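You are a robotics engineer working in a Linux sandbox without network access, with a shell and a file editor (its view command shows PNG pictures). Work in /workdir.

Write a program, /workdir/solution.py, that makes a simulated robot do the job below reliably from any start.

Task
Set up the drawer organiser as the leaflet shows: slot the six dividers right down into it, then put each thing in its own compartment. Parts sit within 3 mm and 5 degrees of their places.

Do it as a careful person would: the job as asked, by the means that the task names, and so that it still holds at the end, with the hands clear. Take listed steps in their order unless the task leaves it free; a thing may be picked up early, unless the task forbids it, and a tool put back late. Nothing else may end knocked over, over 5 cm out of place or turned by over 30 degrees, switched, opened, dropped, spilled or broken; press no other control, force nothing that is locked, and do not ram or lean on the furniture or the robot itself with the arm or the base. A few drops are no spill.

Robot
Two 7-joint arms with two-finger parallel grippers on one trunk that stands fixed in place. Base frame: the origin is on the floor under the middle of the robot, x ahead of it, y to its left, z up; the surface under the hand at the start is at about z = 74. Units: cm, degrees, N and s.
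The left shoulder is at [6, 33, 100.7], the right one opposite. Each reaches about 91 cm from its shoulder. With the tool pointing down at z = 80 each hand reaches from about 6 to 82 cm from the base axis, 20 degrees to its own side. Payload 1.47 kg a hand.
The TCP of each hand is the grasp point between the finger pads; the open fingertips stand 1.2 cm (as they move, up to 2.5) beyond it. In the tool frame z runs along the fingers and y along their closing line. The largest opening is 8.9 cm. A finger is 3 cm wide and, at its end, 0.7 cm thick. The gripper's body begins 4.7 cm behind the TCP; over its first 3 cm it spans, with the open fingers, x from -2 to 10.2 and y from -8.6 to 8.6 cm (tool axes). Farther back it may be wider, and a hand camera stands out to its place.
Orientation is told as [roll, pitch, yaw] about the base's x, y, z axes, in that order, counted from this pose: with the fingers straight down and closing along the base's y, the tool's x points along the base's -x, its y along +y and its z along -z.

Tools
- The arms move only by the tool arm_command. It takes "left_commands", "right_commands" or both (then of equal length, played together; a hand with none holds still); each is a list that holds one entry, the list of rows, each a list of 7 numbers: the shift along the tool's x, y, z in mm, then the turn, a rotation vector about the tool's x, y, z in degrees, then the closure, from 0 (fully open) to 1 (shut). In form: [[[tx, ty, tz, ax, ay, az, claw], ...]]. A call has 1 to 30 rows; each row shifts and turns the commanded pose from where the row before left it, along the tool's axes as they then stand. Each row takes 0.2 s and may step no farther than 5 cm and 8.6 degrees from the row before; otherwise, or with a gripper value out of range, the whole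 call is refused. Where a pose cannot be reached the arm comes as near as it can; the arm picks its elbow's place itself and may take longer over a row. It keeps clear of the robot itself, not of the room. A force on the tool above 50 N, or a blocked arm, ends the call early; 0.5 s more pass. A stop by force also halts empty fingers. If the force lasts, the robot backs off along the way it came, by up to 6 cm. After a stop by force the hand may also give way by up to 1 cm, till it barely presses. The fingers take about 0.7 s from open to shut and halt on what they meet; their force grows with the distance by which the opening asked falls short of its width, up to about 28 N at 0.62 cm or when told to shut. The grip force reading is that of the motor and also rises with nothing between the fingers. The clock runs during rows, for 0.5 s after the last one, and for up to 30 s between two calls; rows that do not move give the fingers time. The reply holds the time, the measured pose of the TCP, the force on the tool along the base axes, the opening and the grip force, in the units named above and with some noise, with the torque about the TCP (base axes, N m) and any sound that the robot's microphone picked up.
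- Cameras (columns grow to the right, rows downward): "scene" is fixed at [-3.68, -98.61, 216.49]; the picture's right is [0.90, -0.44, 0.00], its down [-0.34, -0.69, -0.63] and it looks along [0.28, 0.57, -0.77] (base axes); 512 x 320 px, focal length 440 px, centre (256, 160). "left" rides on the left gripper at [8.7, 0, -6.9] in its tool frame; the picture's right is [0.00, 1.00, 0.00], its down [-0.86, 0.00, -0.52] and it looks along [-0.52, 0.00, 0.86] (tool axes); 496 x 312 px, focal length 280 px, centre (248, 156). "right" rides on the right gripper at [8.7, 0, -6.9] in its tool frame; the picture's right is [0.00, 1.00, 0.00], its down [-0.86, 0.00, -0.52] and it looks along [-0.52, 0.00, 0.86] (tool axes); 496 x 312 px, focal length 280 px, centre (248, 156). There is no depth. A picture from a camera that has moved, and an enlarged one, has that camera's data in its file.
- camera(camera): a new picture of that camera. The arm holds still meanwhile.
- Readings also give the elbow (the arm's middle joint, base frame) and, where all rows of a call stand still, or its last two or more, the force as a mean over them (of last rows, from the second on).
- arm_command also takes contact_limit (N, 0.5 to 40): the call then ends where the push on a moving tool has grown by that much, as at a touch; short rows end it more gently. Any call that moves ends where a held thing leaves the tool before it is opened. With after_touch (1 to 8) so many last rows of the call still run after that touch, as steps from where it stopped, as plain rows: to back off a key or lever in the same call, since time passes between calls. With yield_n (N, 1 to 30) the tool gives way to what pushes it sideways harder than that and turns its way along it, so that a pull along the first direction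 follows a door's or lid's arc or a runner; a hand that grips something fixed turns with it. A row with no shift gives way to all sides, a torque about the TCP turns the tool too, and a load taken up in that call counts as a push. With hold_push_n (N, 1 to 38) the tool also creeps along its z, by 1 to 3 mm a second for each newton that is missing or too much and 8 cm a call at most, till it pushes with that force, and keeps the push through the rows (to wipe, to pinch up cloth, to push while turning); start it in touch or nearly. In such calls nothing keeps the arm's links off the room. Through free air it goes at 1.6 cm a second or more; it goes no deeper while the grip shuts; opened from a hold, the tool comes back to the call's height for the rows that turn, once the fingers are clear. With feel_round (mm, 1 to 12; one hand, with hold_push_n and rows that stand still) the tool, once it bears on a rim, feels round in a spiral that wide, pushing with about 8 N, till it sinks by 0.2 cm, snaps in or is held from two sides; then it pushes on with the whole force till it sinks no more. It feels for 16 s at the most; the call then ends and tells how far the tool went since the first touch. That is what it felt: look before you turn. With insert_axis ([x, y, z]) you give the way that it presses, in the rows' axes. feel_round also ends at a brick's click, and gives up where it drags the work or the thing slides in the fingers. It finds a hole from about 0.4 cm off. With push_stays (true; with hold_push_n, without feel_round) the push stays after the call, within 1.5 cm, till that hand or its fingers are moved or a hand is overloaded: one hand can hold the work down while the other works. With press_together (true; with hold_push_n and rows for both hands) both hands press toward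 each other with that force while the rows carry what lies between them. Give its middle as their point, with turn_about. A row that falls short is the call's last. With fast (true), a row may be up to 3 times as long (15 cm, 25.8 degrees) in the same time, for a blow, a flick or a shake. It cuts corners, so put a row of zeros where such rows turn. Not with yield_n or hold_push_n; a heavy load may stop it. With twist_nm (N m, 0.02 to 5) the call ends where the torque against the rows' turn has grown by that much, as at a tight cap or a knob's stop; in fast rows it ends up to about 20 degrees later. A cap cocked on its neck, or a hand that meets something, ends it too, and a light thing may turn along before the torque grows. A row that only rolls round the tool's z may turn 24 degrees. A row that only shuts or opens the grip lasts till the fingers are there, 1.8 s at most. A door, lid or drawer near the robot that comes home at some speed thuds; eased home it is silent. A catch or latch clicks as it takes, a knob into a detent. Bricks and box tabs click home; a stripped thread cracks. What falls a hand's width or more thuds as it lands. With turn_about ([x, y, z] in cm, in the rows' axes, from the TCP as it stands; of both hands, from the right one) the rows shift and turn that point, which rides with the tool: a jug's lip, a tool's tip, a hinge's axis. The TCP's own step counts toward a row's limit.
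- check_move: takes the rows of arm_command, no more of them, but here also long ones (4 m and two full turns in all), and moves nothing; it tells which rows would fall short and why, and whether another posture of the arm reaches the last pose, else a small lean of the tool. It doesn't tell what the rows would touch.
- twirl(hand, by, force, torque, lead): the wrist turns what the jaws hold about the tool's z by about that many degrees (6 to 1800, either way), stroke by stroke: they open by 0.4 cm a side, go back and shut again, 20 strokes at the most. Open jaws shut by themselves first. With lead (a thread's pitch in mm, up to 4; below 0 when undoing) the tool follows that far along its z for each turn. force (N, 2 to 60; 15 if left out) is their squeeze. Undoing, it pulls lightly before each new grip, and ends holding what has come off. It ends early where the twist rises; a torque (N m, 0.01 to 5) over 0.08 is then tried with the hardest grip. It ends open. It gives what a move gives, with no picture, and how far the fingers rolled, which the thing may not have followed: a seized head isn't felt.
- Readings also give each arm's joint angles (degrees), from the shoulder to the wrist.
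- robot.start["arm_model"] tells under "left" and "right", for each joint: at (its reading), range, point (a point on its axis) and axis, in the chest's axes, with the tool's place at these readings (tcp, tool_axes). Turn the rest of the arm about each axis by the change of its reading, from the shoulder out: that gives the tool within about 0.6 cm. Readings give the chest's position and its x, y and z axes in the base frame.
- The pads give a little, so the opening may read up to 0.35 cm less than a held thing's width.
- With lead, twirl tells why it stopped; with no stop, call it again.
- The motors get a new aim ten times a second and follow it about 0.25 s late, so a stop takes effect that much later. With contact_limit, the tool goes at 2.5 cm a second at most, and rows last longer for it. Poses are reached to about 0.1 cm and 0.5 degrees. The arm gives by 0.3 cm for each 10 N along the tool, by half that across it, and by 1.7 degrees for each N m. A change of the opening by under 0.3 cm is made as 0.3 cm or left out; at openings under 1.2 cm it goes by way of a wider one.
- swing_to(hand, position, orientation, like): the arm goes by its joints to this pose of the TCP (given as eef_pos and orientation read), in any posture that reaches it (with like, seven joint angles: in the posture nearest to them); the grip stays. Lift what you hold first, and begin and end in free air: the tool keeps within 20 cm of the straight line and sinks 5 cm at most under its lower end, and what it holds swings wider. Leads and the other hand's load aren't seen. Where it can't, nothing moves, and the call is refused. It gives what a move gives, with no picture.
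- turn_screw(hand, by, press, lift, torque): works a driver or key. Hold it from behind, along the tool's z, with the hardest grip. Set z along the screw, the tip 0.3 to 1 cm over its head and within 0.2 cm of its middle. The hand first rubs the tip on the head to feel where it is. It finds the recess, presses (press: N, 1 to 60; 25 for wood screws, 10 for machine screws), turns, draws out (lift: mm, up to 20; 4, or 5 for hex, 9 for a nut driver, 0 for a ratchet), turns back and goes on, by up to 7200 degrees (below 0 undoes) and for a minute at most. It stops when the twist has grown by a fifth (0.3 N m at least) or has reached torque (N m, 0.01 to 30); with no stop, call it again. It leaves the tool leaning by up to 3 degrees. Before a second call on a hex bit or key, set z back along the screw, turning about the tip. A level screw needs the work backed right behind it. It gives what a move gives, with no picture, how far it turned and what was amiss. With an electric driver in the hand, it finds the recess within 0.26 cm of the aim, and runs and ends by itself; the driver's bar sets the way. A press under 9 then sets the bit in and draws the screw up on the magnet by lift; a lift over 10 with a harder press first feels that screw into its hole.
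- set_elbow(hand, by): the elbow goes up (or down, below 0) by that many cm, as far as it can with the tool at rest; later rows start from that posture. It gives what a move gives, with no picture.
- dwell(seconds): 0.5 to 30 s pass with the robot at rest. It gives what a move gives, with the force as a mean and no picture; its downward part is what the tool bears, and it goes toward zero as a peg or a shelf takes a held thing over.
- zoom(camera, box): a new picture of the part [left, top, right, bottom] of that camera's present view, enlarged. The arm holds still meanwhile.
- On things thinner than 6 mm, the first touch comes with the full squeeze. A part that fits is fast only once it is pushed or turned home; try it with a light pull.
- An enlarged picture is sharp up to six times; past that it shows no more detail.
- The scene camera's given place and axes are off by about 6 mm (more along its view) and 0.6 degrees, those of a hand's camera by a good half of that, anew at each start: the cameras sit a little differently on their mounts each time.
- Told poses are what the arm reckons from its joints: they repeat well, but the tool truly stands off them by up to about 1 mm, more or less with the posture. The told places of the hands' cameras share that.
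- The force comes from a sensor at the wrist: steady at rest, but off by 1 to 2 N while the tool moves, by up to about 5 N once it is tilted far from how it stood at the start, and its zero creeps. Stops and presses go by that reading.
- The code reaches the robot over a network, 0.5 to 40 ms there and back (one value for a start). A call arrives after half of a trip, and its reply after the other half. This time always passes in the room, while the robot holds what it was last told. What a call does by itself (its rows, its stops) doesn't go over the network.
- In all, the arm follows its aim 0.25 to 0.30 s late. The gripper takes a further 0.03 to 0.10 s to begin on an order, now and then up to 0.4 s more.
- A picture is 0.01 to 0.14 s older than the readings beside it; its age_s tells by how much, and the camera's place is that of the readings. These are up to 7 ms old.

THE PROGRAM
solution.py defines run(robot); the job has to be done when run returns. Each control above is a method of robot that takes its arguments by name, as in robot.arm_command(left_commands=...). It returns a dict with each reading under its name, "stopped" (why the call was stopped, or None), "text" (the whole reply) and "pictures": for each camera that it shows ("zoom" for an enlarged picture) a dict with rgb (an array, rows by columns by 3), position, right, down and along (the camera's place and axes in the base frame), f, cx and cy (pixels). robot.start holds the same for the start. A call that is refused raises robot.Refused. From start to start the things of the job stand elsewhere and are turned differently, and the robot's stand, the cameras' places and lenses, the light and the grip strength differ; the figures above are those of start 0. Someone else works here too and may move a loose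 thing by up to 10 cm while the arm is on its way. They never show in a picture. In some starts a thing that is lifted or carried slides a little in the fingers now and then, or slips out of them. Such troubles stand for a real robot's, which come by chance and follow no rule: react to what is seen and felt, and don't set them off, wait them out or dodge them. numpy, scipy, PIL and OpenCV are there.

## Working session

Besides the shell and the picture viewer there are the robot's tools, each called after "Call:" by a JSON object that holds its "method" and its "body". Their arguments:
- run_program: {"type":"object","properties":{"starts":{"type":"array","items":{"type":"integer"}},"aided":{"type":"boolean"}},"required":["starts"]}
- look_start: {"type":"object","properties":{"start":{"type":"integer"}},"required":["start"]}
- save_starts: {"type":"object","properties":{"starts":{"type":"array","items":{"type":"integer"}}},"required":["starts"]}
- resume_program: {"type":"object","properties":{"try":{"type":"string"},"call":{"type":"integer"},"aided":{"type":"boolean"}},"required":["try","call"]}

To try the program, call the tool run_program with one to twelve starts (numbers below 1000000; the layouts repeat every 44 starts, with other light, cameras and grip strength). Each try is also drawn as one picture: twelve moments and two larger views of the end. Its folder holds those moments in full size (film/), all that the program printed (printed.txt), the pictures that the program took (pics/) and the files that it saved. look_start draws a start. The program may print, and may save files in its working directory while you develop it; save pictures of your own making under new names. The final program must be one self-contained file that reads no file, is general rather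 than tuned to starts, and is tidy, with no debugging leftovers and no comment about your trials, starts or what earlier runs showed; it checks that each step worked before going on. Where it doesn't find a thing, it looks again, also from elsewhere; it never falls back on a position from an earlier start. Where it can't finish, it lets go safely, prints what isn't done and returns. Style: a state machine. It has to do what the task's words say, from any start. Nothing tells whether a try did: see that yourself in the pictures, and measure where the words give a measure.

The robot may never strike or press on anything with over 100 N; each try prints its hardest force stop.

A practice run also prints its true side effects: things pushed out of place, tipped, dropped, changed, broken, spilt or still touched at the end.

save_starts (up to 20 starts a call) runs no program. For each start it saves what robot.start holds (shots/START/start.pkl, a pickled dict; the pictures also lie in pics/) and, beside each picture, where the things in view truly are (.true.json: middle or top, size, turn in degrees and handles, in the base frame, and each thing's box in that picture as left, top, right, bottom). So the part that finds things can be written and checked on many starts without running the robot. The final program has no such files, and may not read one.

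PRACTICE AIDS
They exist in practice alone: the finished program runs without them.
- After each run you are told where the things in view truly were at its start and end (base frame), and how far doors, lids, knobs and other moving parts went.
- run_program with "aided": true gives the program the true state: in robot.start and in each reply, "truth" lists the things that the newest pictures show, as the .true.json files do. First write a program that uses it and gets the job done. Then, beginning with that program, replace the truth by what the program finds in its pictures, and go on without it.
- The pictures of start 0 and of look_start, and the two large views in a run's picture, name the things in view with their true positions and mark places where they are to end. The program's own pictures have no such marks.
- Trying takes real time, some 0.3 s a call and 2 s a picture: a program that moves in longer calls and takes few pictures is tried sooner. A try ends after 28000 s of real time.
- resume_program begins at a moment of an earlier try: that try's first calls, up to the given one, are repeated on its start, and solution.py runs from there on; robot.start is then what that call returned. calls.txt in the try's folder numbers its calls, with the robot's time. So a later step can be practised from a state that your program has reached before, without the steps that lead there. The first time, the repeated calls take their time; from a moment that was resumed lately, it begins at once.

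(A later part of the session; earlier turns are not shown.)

View /workdir/pics/scenes.png

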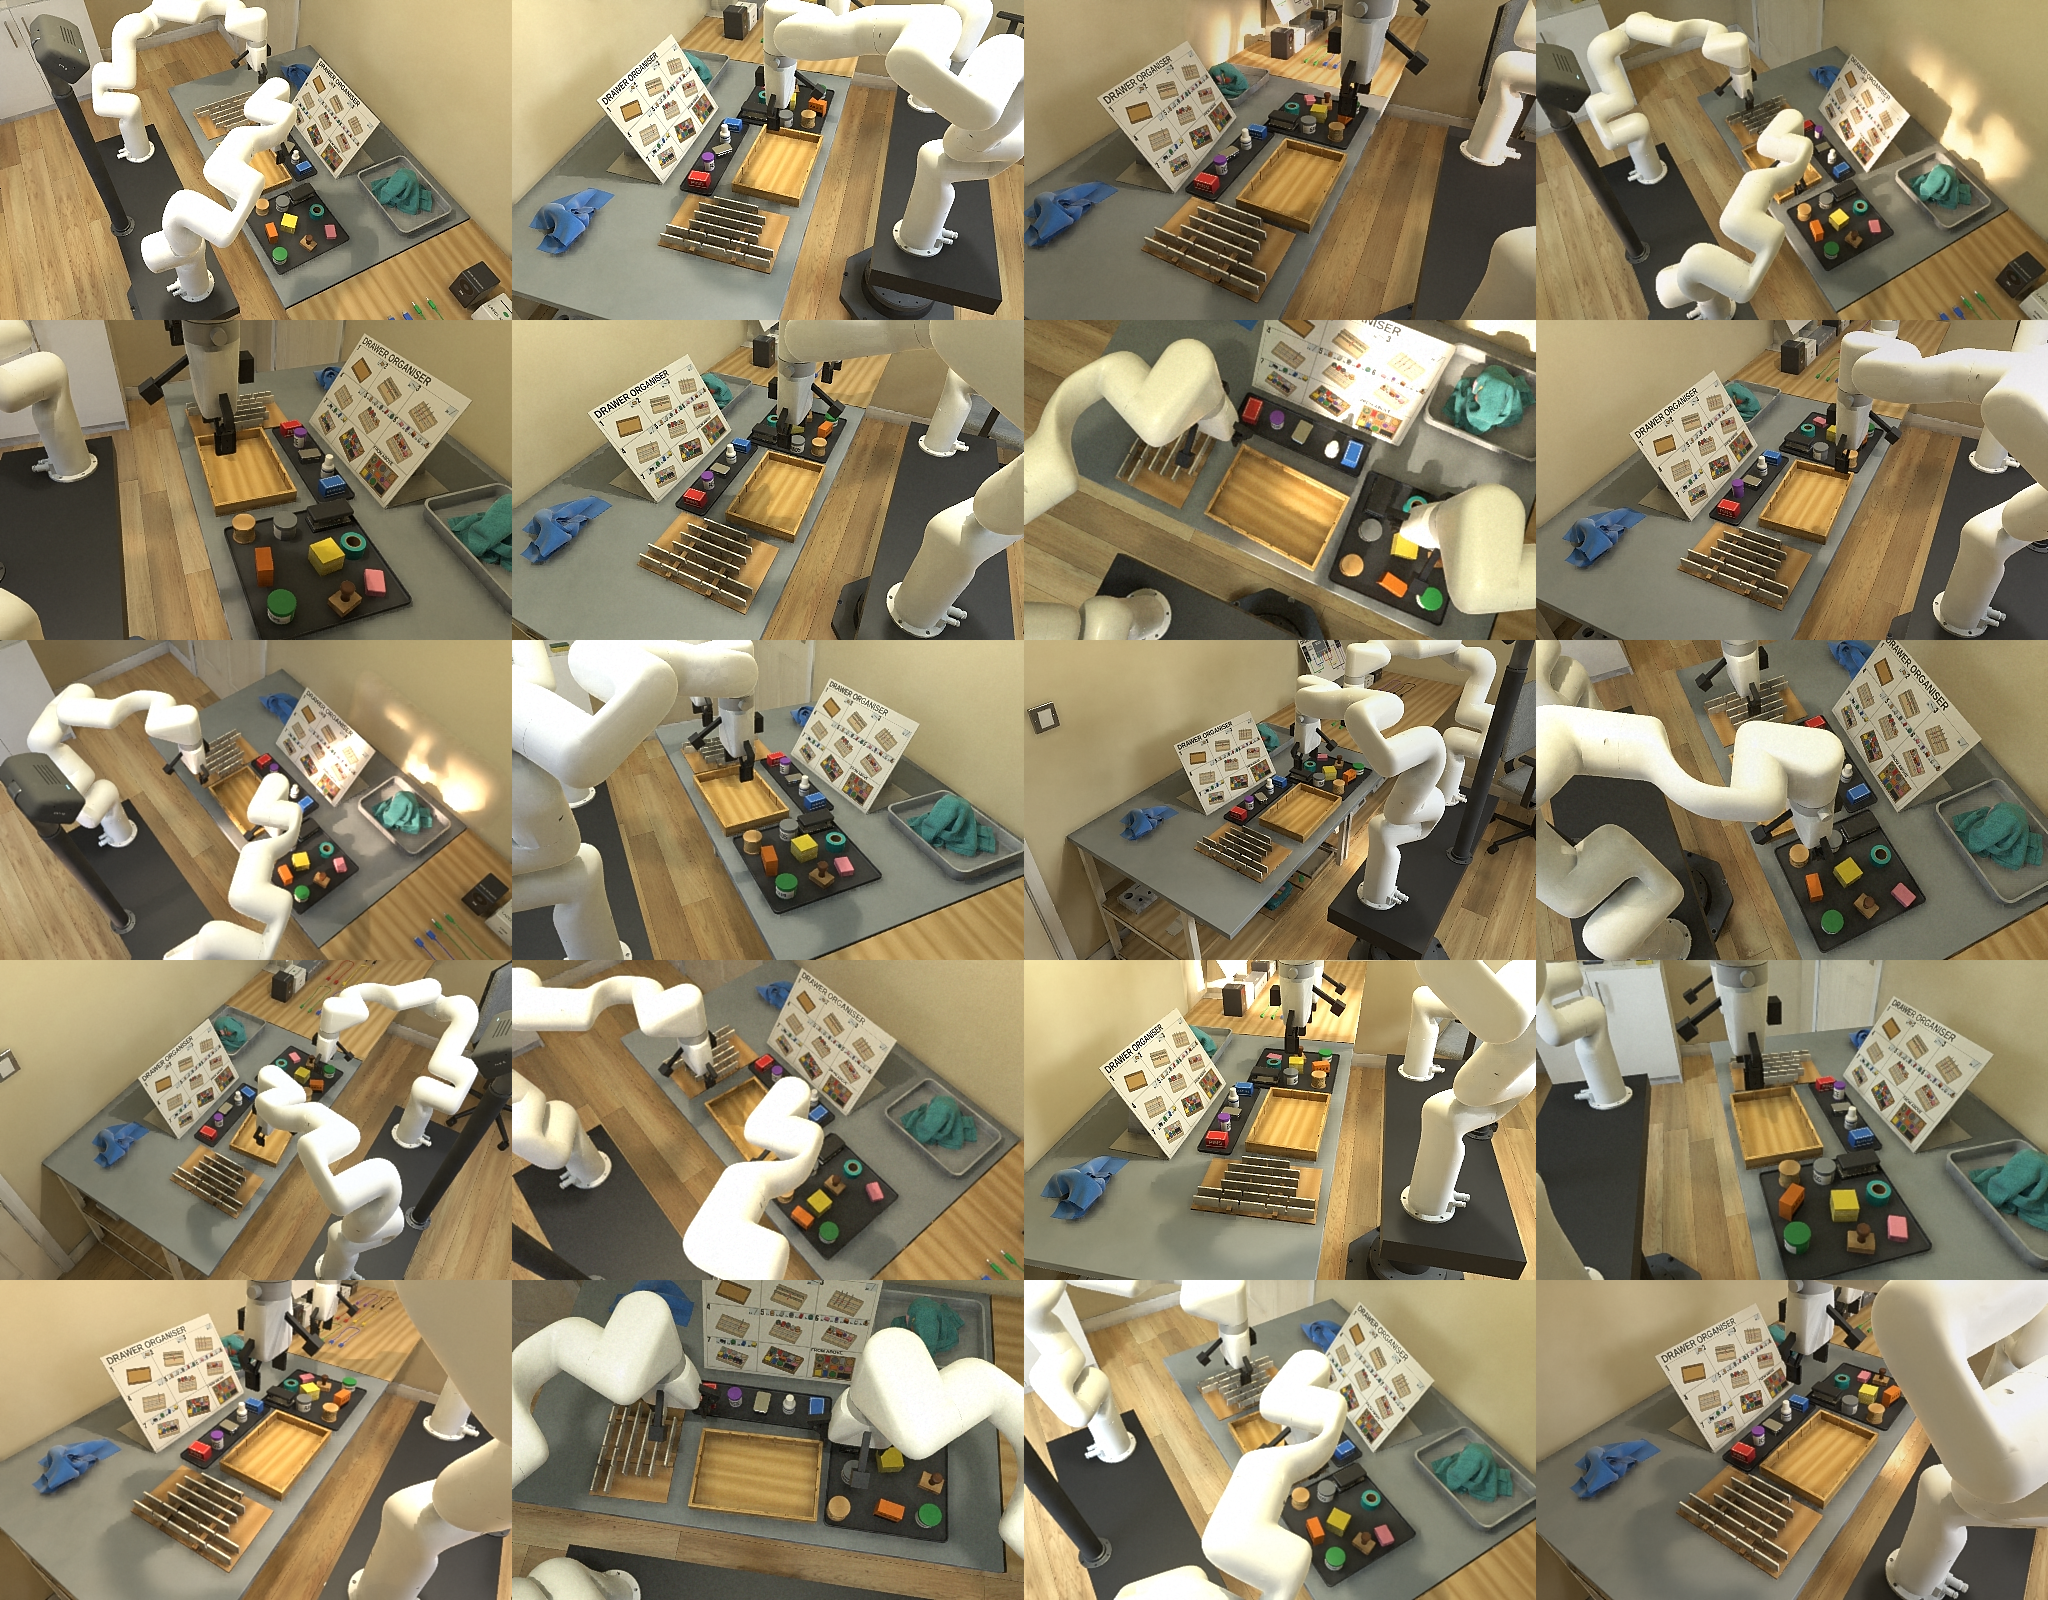

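View /workdir/pics/rights.png

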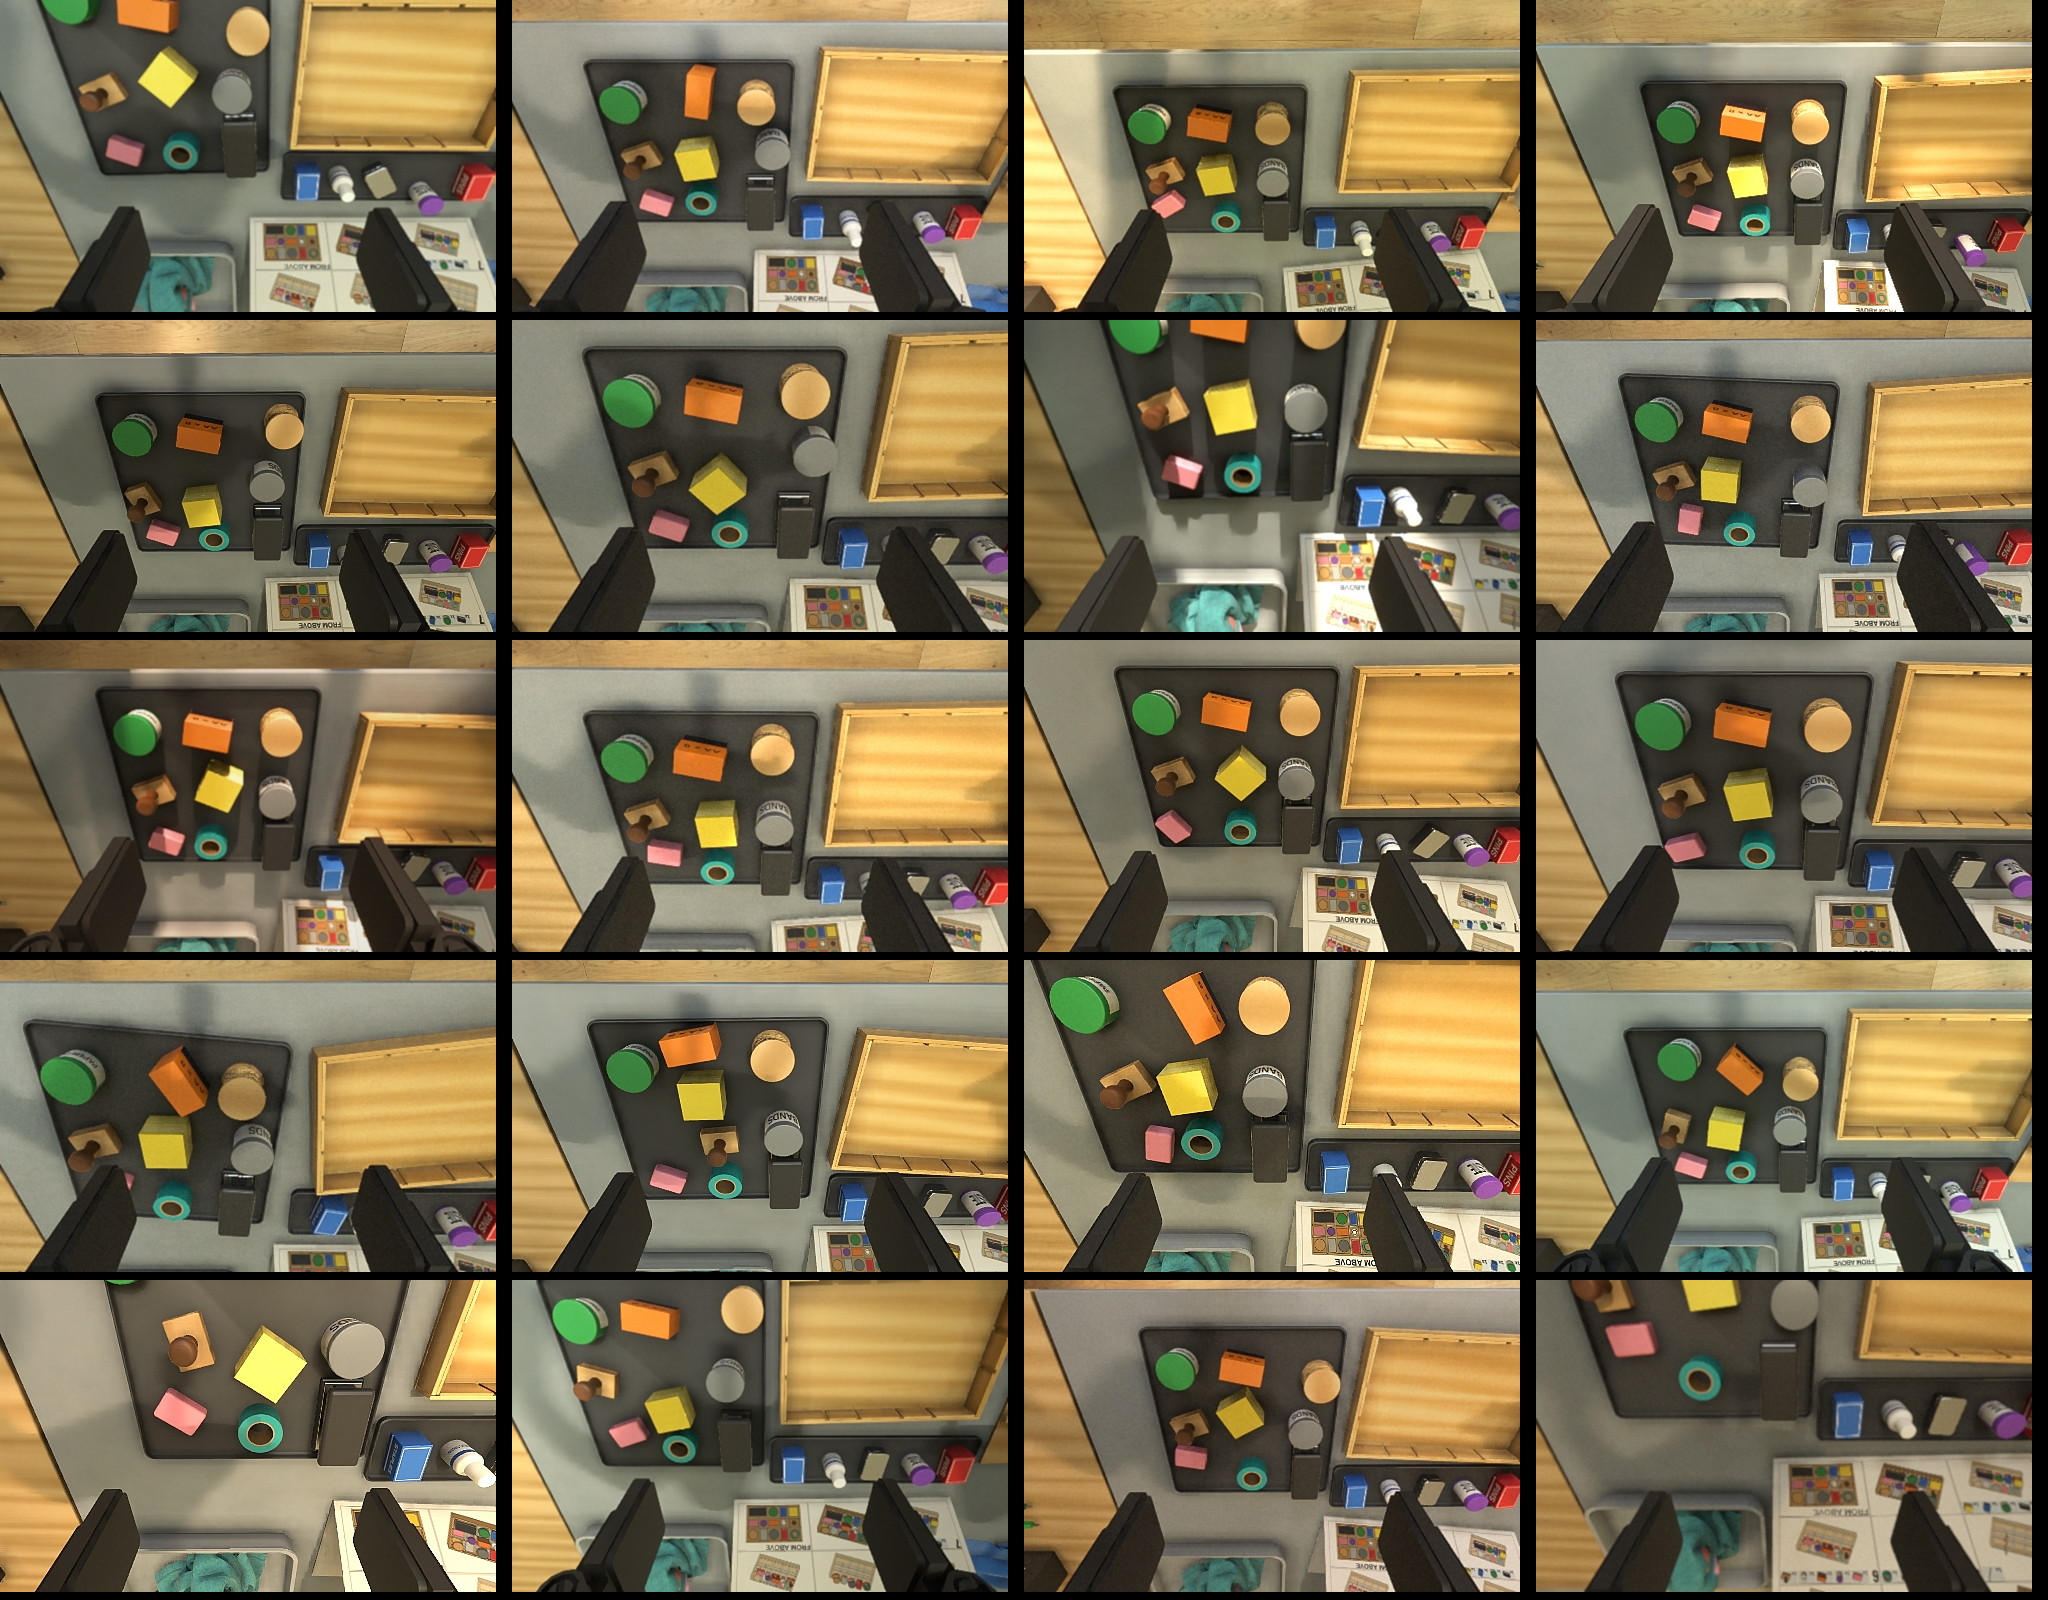

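```bash
cd /workdir; cat > solution.py <<'E'
import numpy as np, pickle
from PIL import Image
from scipy.spatial.transform import Rotation as Rot
R0=np.diag([-1.,1,-1])
def Rof(o): return Rot.from_euler('xyz',o,degrees=True).as_matrix()@R0
def run(robot):
    last=dict(robot.start)
    def go(hand,p,o,claw=0):
        nonlocal last
        p0=np.array(last[hand+'_eef_pos']);Ra=Rof(last[hand+'_orientation']);Rb=Rof(o)
        rv=Rot.from_matrix(Ra.T@Rb).as_rotvec(degrees=True)
        n=int(max(np.linalg.norm(np.array(p)-p0)/4,np.linalg.norm(rv)/8,1))+1
        rows=[];R=Ra
        for i in range(n):
            rows.append(list(map(float,list(R.T@(np.array(p)-p0)/n*10)+list(rv/n)+[claw])))
            R=R@Rot.from_rotvec(rv/n,degrees=True).as_matrix()
        last=robot.arm_command(**{hand+'_commands':[rows]})
        print(last['text']); print(list(last.keys()), list(last['pictures'].keys()))
    def save(r,name):
        for k,v in r['pictures'].items():
            Image.fromarray(v['rgb']).save(f'{name}_{k}.png'); print(name,k,{a:(b if a!='rgb' else b.shape) for a,b in v.items()})
    go('left',[45,35,105],[0,0,0])
    go('right',[55,3,108],[0,-25,0])
    save(robot.camera(camera='right'),'a')
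    for i,b in enumerate([[100,0,400,188]]):
        save(robot.zoom(camera='right',box=b),f'z{i}')
    r=robot.camera(camera='scene'); save(r,'s'); print(r['text']); print(r.get('truth'))
E
```

```text
(no output)
```

Call:
{"method": "run_program", "body": {"starts": [17], "aided": true}}

```text
start 17: the program ran to its end; ended at 3 s after 5 calls; force stops 0; side effects: none; picture: runs/003_start17/film.png
truly, at the start (base frame, cm): drawer organiser middle [38.7, 5.6, 75.8], turned -88.0 degrees; long divider middle [43.3, 44.1, 76.0], turned 2.0 degrees; long divider middle [43.4, 40.9, 76.0], turned 2.0 degrees; cross divider middle [43.5, 37.7, 76.0], turned 2.0 degrees; cross divider middle [43.6, 34.5, 76.0], turned 2.0 degrees; cross divider middle [43.7, 31.3, 76.0], turned 2.0 degrees; short divider middle [43.9, 28.1, 76.0], turned 2.0 degrees; memo cube middle [47.0, -25.8, 76.5], turned -168.0 degrees; staple box middle [58.0, -6.7, 76.1], turned -87.0 degrees; paper clip tub middle [34.3, -35.2, 76.4], turned -90.0 degrees; hole punch middle [52.8, -16.2, 76.6], turned 0.0 degrees; address stamp middle [42.8, -36.2, 77.3], turned -106.0 degrees; correction fluid bottle middle [58.0, 0.3, 77.7], turned -90.0 degrees; battery carton middle [34.0, -26.0, 77.0], turned -102.0 degrees; paste pot middle [58.0, 14.3, 77.0], turned -90.0 degrees; block rubber middle [51.7, -33.8, 75.4], turned 110.0 degrees
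truly, at the end (base frame, cm): drawer organiser middle [38.7, 5.6, 75.8], turned -88.0 degrees; long divider middle [43.3, 44.1, 76.0], turned 2.0 degrees; long divider middle [43.4, 40.9, 76.0], turned 2.0 degrees; cross divider middle [43.5, 37.7, 76.0], turned 2.0 degrees; cross divider middle [43.6, 34.5, 76.0], turned 2.0 degrees; cross divider middle [43.7, 31.3, 76.0], turned 2.0 degrees; short divider middle [43.9, 28.1, 76.0], turned 2.0 degrees; staple box middle [58.0, -6.7, 76.1], turned -87.0 degrees; hole punch middle [52.8, -16.2, 76.6], turned 0.0 degrees; correction fluid bottle middle [58.0, 0.3, 77.7], turned -90.0 degrees; battery carton middle [34.0, -26.0, 77.0], turned -102.0 degrees; paste pot middle [58.0, 14.3, 77.0], turned -90.0 degrees; drawing pin box middle [58.0, 21.3, 76.1], turned -86.0 degrees; rubber band tub middle [42.2, -17.1, 76.7], turned -125.0 degrees; stamp tin middle [58.0, 7.3, 75.6], turned -94.0 degrees; twine spool middle [33.0, -14.4, 76.7], turned -162.0 degrees
 462.8, 'cx': 244.7, 'cy': 257.9, 'age_s': 0.027, 'rgb': (312, 496, 3)}
s scene {'position': array([  7.67,  -1.48, 177.77]), 'right': array([ 0.1552, -0.9879,  0.    ]), 'down': array([-0.921 , -0.1447, -0.3616]), 'along': array([ 0.3572,  0.0561, -0.9323]), 'f': 439.6, 'cx': 256.0, 'cy': 160.0, 'age_s': 0.07, 'rgb': (320, 512, 3)}
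taken
[{'name': 'drawer organiser', 'centre': [38.7, 5.6, 75.8], 'size': [30.0, 20.0, 3.6], 'yaw': -88.0, 'tilt': 0, 'foot_top_z': [74.0, 77.6]}, {'name': 'long divider', 'centre': [43.3, 44.1, 76.0], 'size': [28.9, 0.4, 2.8], 'yaw': 2.0, 'tilt': 0, 'foot_top_z': [74.6, 77.4]}, {'name': 'long divider', 'centre': [43.4, 40.9, 76.0], 'size': [28.9, 0.4, 2.8], 'yaw': 2.0, 'tilt': 0, 'foot_top_z': [74.6, 77.4]}, {'name': 'cross divider', 'centre': [43.5, 37.7, 76.0], 'size': [18.9, 0.4, 2.8], 'yaw': 2.0, 'tilt': 0, 'foot_top_z': [74.6, 77.4]}, {'name': 'cross divider', 'centre': [43.6, 34.5, 76.0], 'size': [18.9, 0.4, 2.8], 'yaw': 2.0, 'tilt': 0, 'foot_top_z': [74.6, 77.4]}, {'name': 'cross divider', 'centre': [43.7, 31.3, 76.0], 'size': [18.9, 0.4, 2.8], 'yaw': 2.0, 'tilt': 0, 'foot_top_z': [74.6, 77.4]}, {'name': 'short divider', 'centre': [43.9, 28.1, 76.0], 'size': [12.8, 0.4, 2.8], 'yaw': 2.0, 'tilt': 0, 'foot_top_z': [74.6, 77.4]}, {'name': 'staple box', 'centre': [58.0, -6.7, 76.1], 'size': [3.6, 5.6, 3.4], 'yaw': -87.0, 'tilt': 0, 'foot_top_z': [74.4, 77.8]}, {'name': 'hole punch', 'centre': [52.8, -16.2, 76.6], 'size': [9.8, 5.0, 4.4], 'yaw': 0.0, 'tilt': 0, 'foot_top_z': [74.4, 78.8]}, {'name': 'correction fluid bottle', 'centre': [58.0, 0.3, 77.7], 'size': [3.2, 3.2, 6.6], 'yaw': -90.0, 'tilt': 0, 'foot_top_z': [74.4, 81.0]}, {'name': 'battery carton', 'centre': [34.0, -26.0, 77.0], 'size': [5.6, 3.0, 5.2], 'yaw': -102.0, 'tilt': 0, 'foot_top_z': [74.4, 79.6]}, {'name': 'paste pot', 'centre': [58.0, 14.3, 77.0], 'size': [3.6, 3.6, 5.2], 'yaw': -90.0, 'tilt': 0, 'foot_top_z': [74.4, 79.6]}, {'name': 'drawing pin box', 'centre': [58.0, 21.3, 76.1], 'size': [3.6, 5.6, 3.4], 'yaw': -86.0, 'tilt': 0, 'foot_top_z': [74.4, 77.8]}, {'name': 'rubber band tub', 'centre': [42.2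, -17.1, 76.7], 'size': [5.2, 5.2, 4.6], 'yaw': -125.0, 'tilt': 0, 'foot_top_z': [74.4, 79.0]}, {'name': 'stamp tin', 'centre': [58.0, 7.3, 75.6], 'size': [3.7, 5.7, 2.4], 'yaw': -94.0, 'tilt': 0, 'foot_top_z': [74.4, 76.8]}, {'name': 'twine spool', 'centre': [33.0, -14.4, 76.7], 'size': [5.0, 5.0, 4.6], 'yaw': -162.0, 'tilt': 0, 'foot_top_z': [74.4, 79.0]}]
```

```bash
cd /workdir/runs/003_start17; ls -R . | head -60; cat calls.txt; head -c 3500 printed.txt
```

```text
.:
a_right.png
calls.txt
film
film.png
pics
printed.txt
s_scene.png
solution.py
z0_zoom.png

./film:
00_0s.png
01_0s.png
02_0s.png
03_3s.png
04_3s.png
05_3s.png
06_3s.png
07_3s.png
08_3s.png
09_3s.png
10_3s.png
11_3s.png

./pics:
000_left.json
000_left.png
000_right.json
000_right.png
000_scene.json
000_scene.png
003_right.json
003_right.png
004_zoom.json
004_zoom.png
005_scene.json
005_scene.png
1 1.4 s arm_command
2 3.1 s arm_command
3 3.1 s camera
4 3.2 s zoom
5 3.3 s camera
t: 1.4
left_eef_pos: [45.02, 34.98, 105.01]
left_orientation: [-0.2, -0.1, 0.0]
left_contact_force: [0.0, -0.4, 0.2]
left_moment: [0.07, -0.01, -0.01]
left_width: 8.89
left_grasp_force: 0.1
left_joint angles: [31.4, -20.2, -29.1, 120.8, -9.8, 77.1, -174.0]
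left_elbow: [2.39, 38.2, 129.79]
right_eef_pos: [37.24, -12.09, 107.51]
right_orientation: [0.0, 0.0, 0.1]
right_contact_force: [0.3, -0.2, 0.2]
right_moment: [0.02, 0.04, 0.0]
right_width: 8.89
right_grasp_force: 0.1
right_joint angles: [61.7, -22.0, -22.6, 119.1, -8.4, 81.4, -138.3]
right_elbow: [4.69, -39.69, 129.69]
left joints allow a turn about the tool's z of: [0.0, -360.0]
chest position: [0.02, 0.0, 100.7]
chest axes: [[1.0, 0.0, 0.0], [0.0, 1.0, 0.0], [0.0, 0.0, 1.0]]
['stopped', 'text', 't', 'left_eef_pos', 'left_orientation', 'left_contact_force', 'left_moment', 'left_width', 'left_grasp_force', 'left_joint angles', 'left_elbow', 'right_eef_pos', 'right_orientation', 'right_contact_force', 'right_moment', 'right_width', 'right_grasp_force', 'right_joint angles', 'right_elbow', "left joints allow a turn about the tool's z of", 'chest position', 'chest axes', 'truth', 'pictures'] []
t: 3.1
left_eef_pos: [45.01, 34.96, 104.98]
left_orientation: [0.0, -0.1, 0.0]
left_contact_force: [-0.2, 0.0, 0.2]
left_moment: [0.01, -0.03, 0.0]
left_width: 8.89
left_grasp_force: 0.0
left_joint angles: [31.4, -20.3, -29.0, 120.9, -9.9, 77.1, -173.8]
left_elbow: [2.28, 38.19, 129.78]
right_eef_pos: [55.03, 2.94, 108.01]
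right_orientation: [-0.2, -24.7, 0.1]
right_contact_force: [0.6, 0.0, 1.0]
right_moment: [0.01, 0.11, 0.04]
right_width: 8.89
right_grasp_force: 0.0
right_joint angles: [60.3, 11.2, -21.1, 92.7, -13.8, 58.5, -134.4]
right_elbow: [12.79, -24.81, 128.5]
right joints allow a turn about the tool's z of: [350.0, -40.0]
chest position: [0.02, 0.0, 100.7]
chest axes: [[1.0, 0.0, 0.0], [0.0, 1.0, 0.0], [0.0, 0.0, 1.0]]
['stopped', 'text', 't', 'left_eef_pos', 'left_orientation', 'left_contact_force', 'left_moment', 'left_width', 'left_grasp_force', 'left_joint angles', 'left_elbow', 'right_eef_pos', 'right_orientation', 'right_contact_force', 'right_moment', 'right_width', 'right_grasp_force', 'right_joint angles', 'right_elbow', "right joints allow a turn about the tool's z of", 'chest position', 'chest axes', 'truth', 'pictures'] []
a right {'position': array([ 44.32,   2.89, 110.65]), 'right': array([ 0.0015,  1.    , -0.0038]), 'down': array([0.5619, 0.0023, 0.8272]), 'along': array([ 0.8273, -0.0034, -0.5619]), 'f': 279.9, 'cx': 248.0, 'cy': 156.0, 'age_s': 0.05, 'rgb': (312, 496, 3)}
z0 zoom {'position': array([ 44.31,   2.88, 110.51]), 'right': array([ 0.0017,  1.    , -0.0048]), 'down': array([0.5622, 0.003 , 0.827 ]), 'along': array([ 0.827 , -0.0041, -0.5622]), 'f': 462.8, 'cx': 244.7, 'cy': 257.9, 'age_s': 0.027, 'rgb': (312, 496, 3)}
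s scene {'position': array([  7.67,  -1.48, 177.77]), 'right': array([ 0.1552, -0.9879,  0.    ]), 'down': array([-0.921 , -0.1447, -0.3616]), 'along': array([ 0.3572,  0.0561, -0.9323]), 'f': 439.6, 'cx': 256.0, 'cy': 160.0, 'age_s': 0.07, 'rgb': (320, 512, 3)}
taken
[{'name': 'drawer organiser', 'centre': [38.7, 5.6, 75.8], 'size': [30.0, 20.0, 3.6], 'yaw': -88.0, 'tilt': 0, 'foot_top_z': [74.0, 77.6]}, {'name': 'long divider', 'centre': [43.3, 44.1, 76.0], 'size': [28.9, 0.4, 2.8], 'yaw': 2.0, 'tilt': 0, 'foot_top_z': [74.6, 77.4]}, {'name': 'long divider', 'centre': [43.4, 40.9, 76.0], 'size': [28.9, 0.4, 2.8], 'yaw': 2.0, 'tilt': 0, 'foot_
```

View /workdir/runs/003_start17/film.png

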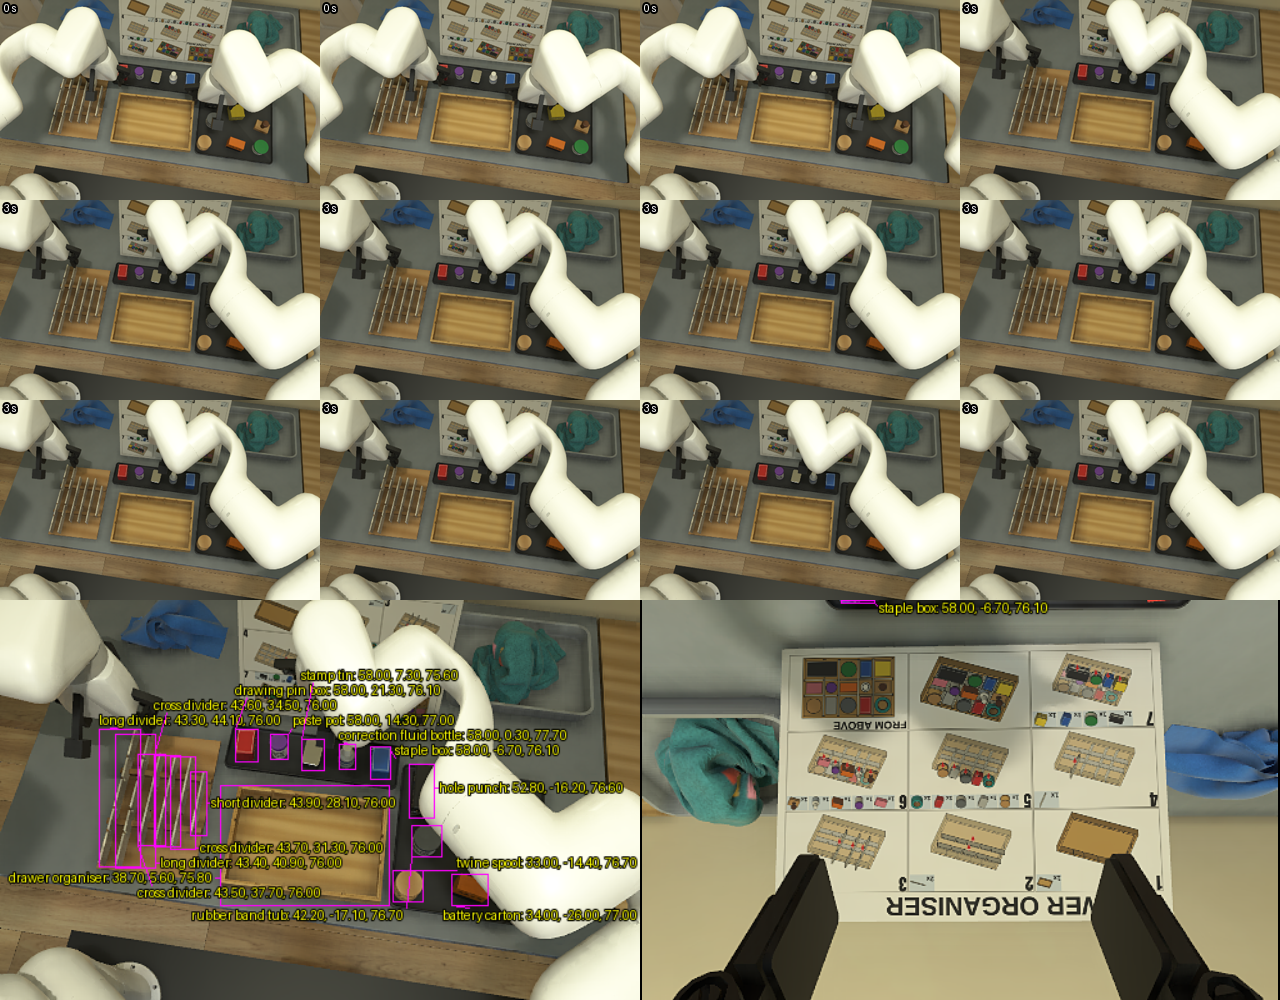

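```bash
cd /workdir; cat > ex_head.py <<'E'
import numpy as np, pickle
from PIL import Image
from scipy.spatial.transform import Rotation as Rot
R0=np.diag([-1.,1,-1])
def Rof(o): return Rot.from_euler('xyz',o,degrees=True).as_matrix()@R0
class X:
    def __init__(s,robot): s.robot=robot; s.last=dict(robot.start)
    def go(s,hand,p,o,claw=0,**kw):
        last=s.last
        p0=np.array(last[hand+'_eef_pos']);Ra=Rof(last[hand+'_orientation']);Rb=Rof(o)
        rv=Rot.from_matrix(Ra.T@Rb).as_rotvec(degrees=True)
        n=int(max(np.linalg.norm(np.array(p)-p0)/4,np.linalg.norm(rv)/8,1))+1
        rows=[];R=Ra
        for i in range(n):
            rows.append(list(map(float,list(R.T@(np.array(p)-p0)/n*10)+list(rv/n)+[claw])))
            R=R@Rot.from_rotvec(rv/n,degrees=True).as_matrix()
        rows+= [[0,0,0,0,0,0,claw]]*2
        s.last=s.robot.arm_command(**{hand+'_commands':[rows]},**kw)
        l=s.last
        print(hand,p,o,'->',l[hand+'_eef_pos'],l[hand+'_orientation'],l[hand+'_contact_force'],l[hand+'_width'],l[hand+'_joint angles'],l['stopped'])
    def save(s,r,name):
        for k,v in r['pictures'].items():
            Image.fromarray(v['rgb']).save(f'{name}.png'); pickle.dump(dict(v,truth=r.get('truth')),open(f'{name}.pkl','wb'))
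E
cat ex_head.py > solution.py; cat >> solution.py <<'E'
def run(robot):
    x=X(robot)
    x.go('left',[45,35,105],[0,0,0])
    x.go('right',[55,3,108],[0,-25,0])
    x.save(robot.camera(camera='right'),'a')
    for i in range(3):
        for j in range(3):
            l=108+97*j; t=36+62*i
            x.save(robot.zoom(camera='right',box=[l,t,l+110,t+69]),f'p{i}{j}')
    x.go('right',[43,-20,108],[0,0,0])
    x.go('left',[43,36,100],[0,20,0])
    x.save(robot.camera(camera='left'),'rack')
    x.go('left',[43,30,92],[0,10,90])
    x.save(robot.camera(camera='left'),'rack2')
    x.go('left',[43,36,92],[0,10,-90])
    x.save(robot.camera(camera='left'),'rack3')
    x.go('left',[43,5.6,100],[0,25,0])
    x.save(robot.camera(camera='left'),'org')
    for i in range(2):
        for j in range(2):
            l=60+188*j; t=20+110*i
            x.save(robot.zoom(camera='left',box=[l,t,l+200,t+126]),f'o{i}{j}')
E
```

```text
(no output)
```

Call:
{"method": "run_program", "body": {"starts": [17], "aided": true}}

```text
start 17: the program ran to its end; ended at 21 s after 25 calls; force stops 0; side effects: none; picture: runs/004_start17/film.png
truly, at the start (base frame, cm): drawer organiser middle [38.7, 5.6, 75.8], turned -88.0 degrees; long divider middle [43.3, 44.1, 76.0], turned 2.0 degrees; long divider middle [43.4, 40.9, 76.0], turned 2.0 degrees; cross divider middle [43.5, 37.7, 76.0], turned 2.0 degrees; cross divider middle [43.6, 34.5, 76.0], turned 2.0 degrees; cross divider middle [43.7, 31.3, 76.0], turned 2.0 degrees; short divider middle [43.9, 28.1, 76.0], turned 2.0 degrees; memo cube middle [47.0, -25.8, 76.5], turned -168.0 degrees; staple box middle [58.0, -6.7, 76.1], turned -87.0 degrees; paper clip tub middle [34.3, -35.2, 76.4],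 turned -90.0 degrees; hole punch middle [52.8, -16.2, 76.6], turned 0.0 degrees; address stamp middle [42.8, -36.2, 77.3], turned -106.0 degrees; correction fluid bottle middle [58.0, 0.3, 77.7], turned -90.0 degrees; battery carton middle [34.0, -26.0, 77.0], turned -102.0 degrees; paste pot middle [58.0, 14.3, 77.0], turned -90.0 degrees; block rubber middle [51.7, -33.8, 75.4], turned 110.0 degrees
truly, at the end (base frame, cm): drawer organiser middle [38.7, 5.6, 75.8], turned -88.0 degrees; long divider middle [43.3, 44.1, 76.0], turned 2.0 degrees; long divider middle [43.4, 40.9, 76.0], turned 2.0 degrees; cross divider middle [43.5, 37.7, 76.0], turned 2.0 degrees; cross divider middle [43.6, 34.5, 76.0], turned 2.0 degrees; cross divider middle [43.7, 31.3, 76.0], turned 2.0 degrees; short divider middle [43.9, 28.1, 76.0], turned 2.0 degrees; memo cube middle [47.0, -25.8, 76.5], turned -168.0 degrees; staple box middle [58.0, -6.7, 76.1], turned -87.0 degrees; paper clip tub middle [34.3, -35.2, 76.4], turned -90.0 degrees; hole punch middle [52.8, -16.2, 76.6], turned 0.0 degrees; address stamp middle [42.8, -36.2, 77.3], turned -106.0 degrees; correction fluid bottle middle [58.0, 0.3, 77.7], turned -90.0 degrees; battery carton middle [34.0, -26.0, 77.0], turned -102.0 degrees; paste pot middle [58.0, 14.3, 77.0], turned -90.0 degrees; block rubber middle [51.7, -33.8, 75.4], turned 110.0 degrees
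left [45, 35, 105] [0, 0, 0] -> [45.04, 34.95, 105.02] [0.0, -0.1, 0.0] [-0.2, 0.0, 0.0] 8.89 [31.4, -20.2, -29.0, 120.7, -9.8, 77.1, -173.9] None
right [55, 3, 108] [0, -25, 0] -> [54.98, 2.94, 107.99] [0.0, -25.1, 0.1] [0.1, 0.1, 0.1] 8.89 [60.5, 10.8, -21.1, 93.4, -14.3, 57.8, -134.0] None
right [43, -20, 108] [0, 0, 0] -> [42.96, -19.96, 108.02] [0.2, 0.2, 0.0] [-0.5, 0.2, 0.0] 8.89 [55.6, -19.8, -30.0, 115.3, -9.5, 82.3, -151.6] None
left [43, 36, 100] [0, 20, 0] -> [42.93, 36.01, 100.03] [0.1, 20.0, 0.0] [0.3, -0.8, 0.2] 8.89 [71.0, -11.1, -69.8, 113.3, -9.4, 90.9, -175.2] None
left [43, 30, 92] [0, 10, 90] -> [43.04, 30.01, 92.03] [0.2, 10.3, 90.0] [0.0, 0.2, 0.0] 8.89 [45.3, -21.6, -43.9, 141.5, -5.5, 54.2, -83.4] None
left [43, 36, 92] [0, 10, -90] -> [42.83, 34.97, 92.09] [0.1, 10.3, -59.5] [0.1, 0.2, -0.2] 8.89 [124.7, -115.6, -45.8, 127.5, -85.4, 149.9, -175.4] None
left [43, 5.6, 100] [0, 25, 0] -> [43.04, 5.6, 99.94] [0.0, 25.0, -0.2] [0.3, -0.4, 0.0] 8.89 [159.1, -81.9, -64.7, 86.4, -55.0, 121.9, -97.7] None
```

```bash
cd /workdir/runs/004_start17; python3 - <<'E'
from PIL import Image
W=Image.new('RGB',(496*3,312*3))
for i in range(3):
    for j in range(3):
        W.paste(Image.open(f'p{i}{j}.png'),(496*j,312*i))
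W.rotate(180).save('/workdir/pics/leaflet.png')
W=Image.new('RGB',(496*2,312*4))
for k,n in enumerate(['rack','rack2','rack3','org','o00','o01','o10','o11']):
    W.paste(Image.open(f'{n}.png'),(496*(k%2),312*(k//2)))
W.resize((1488,1872),Image.LANCZOS).save('/workdir/pics/v.png')
E
```

```text
(no output)
```

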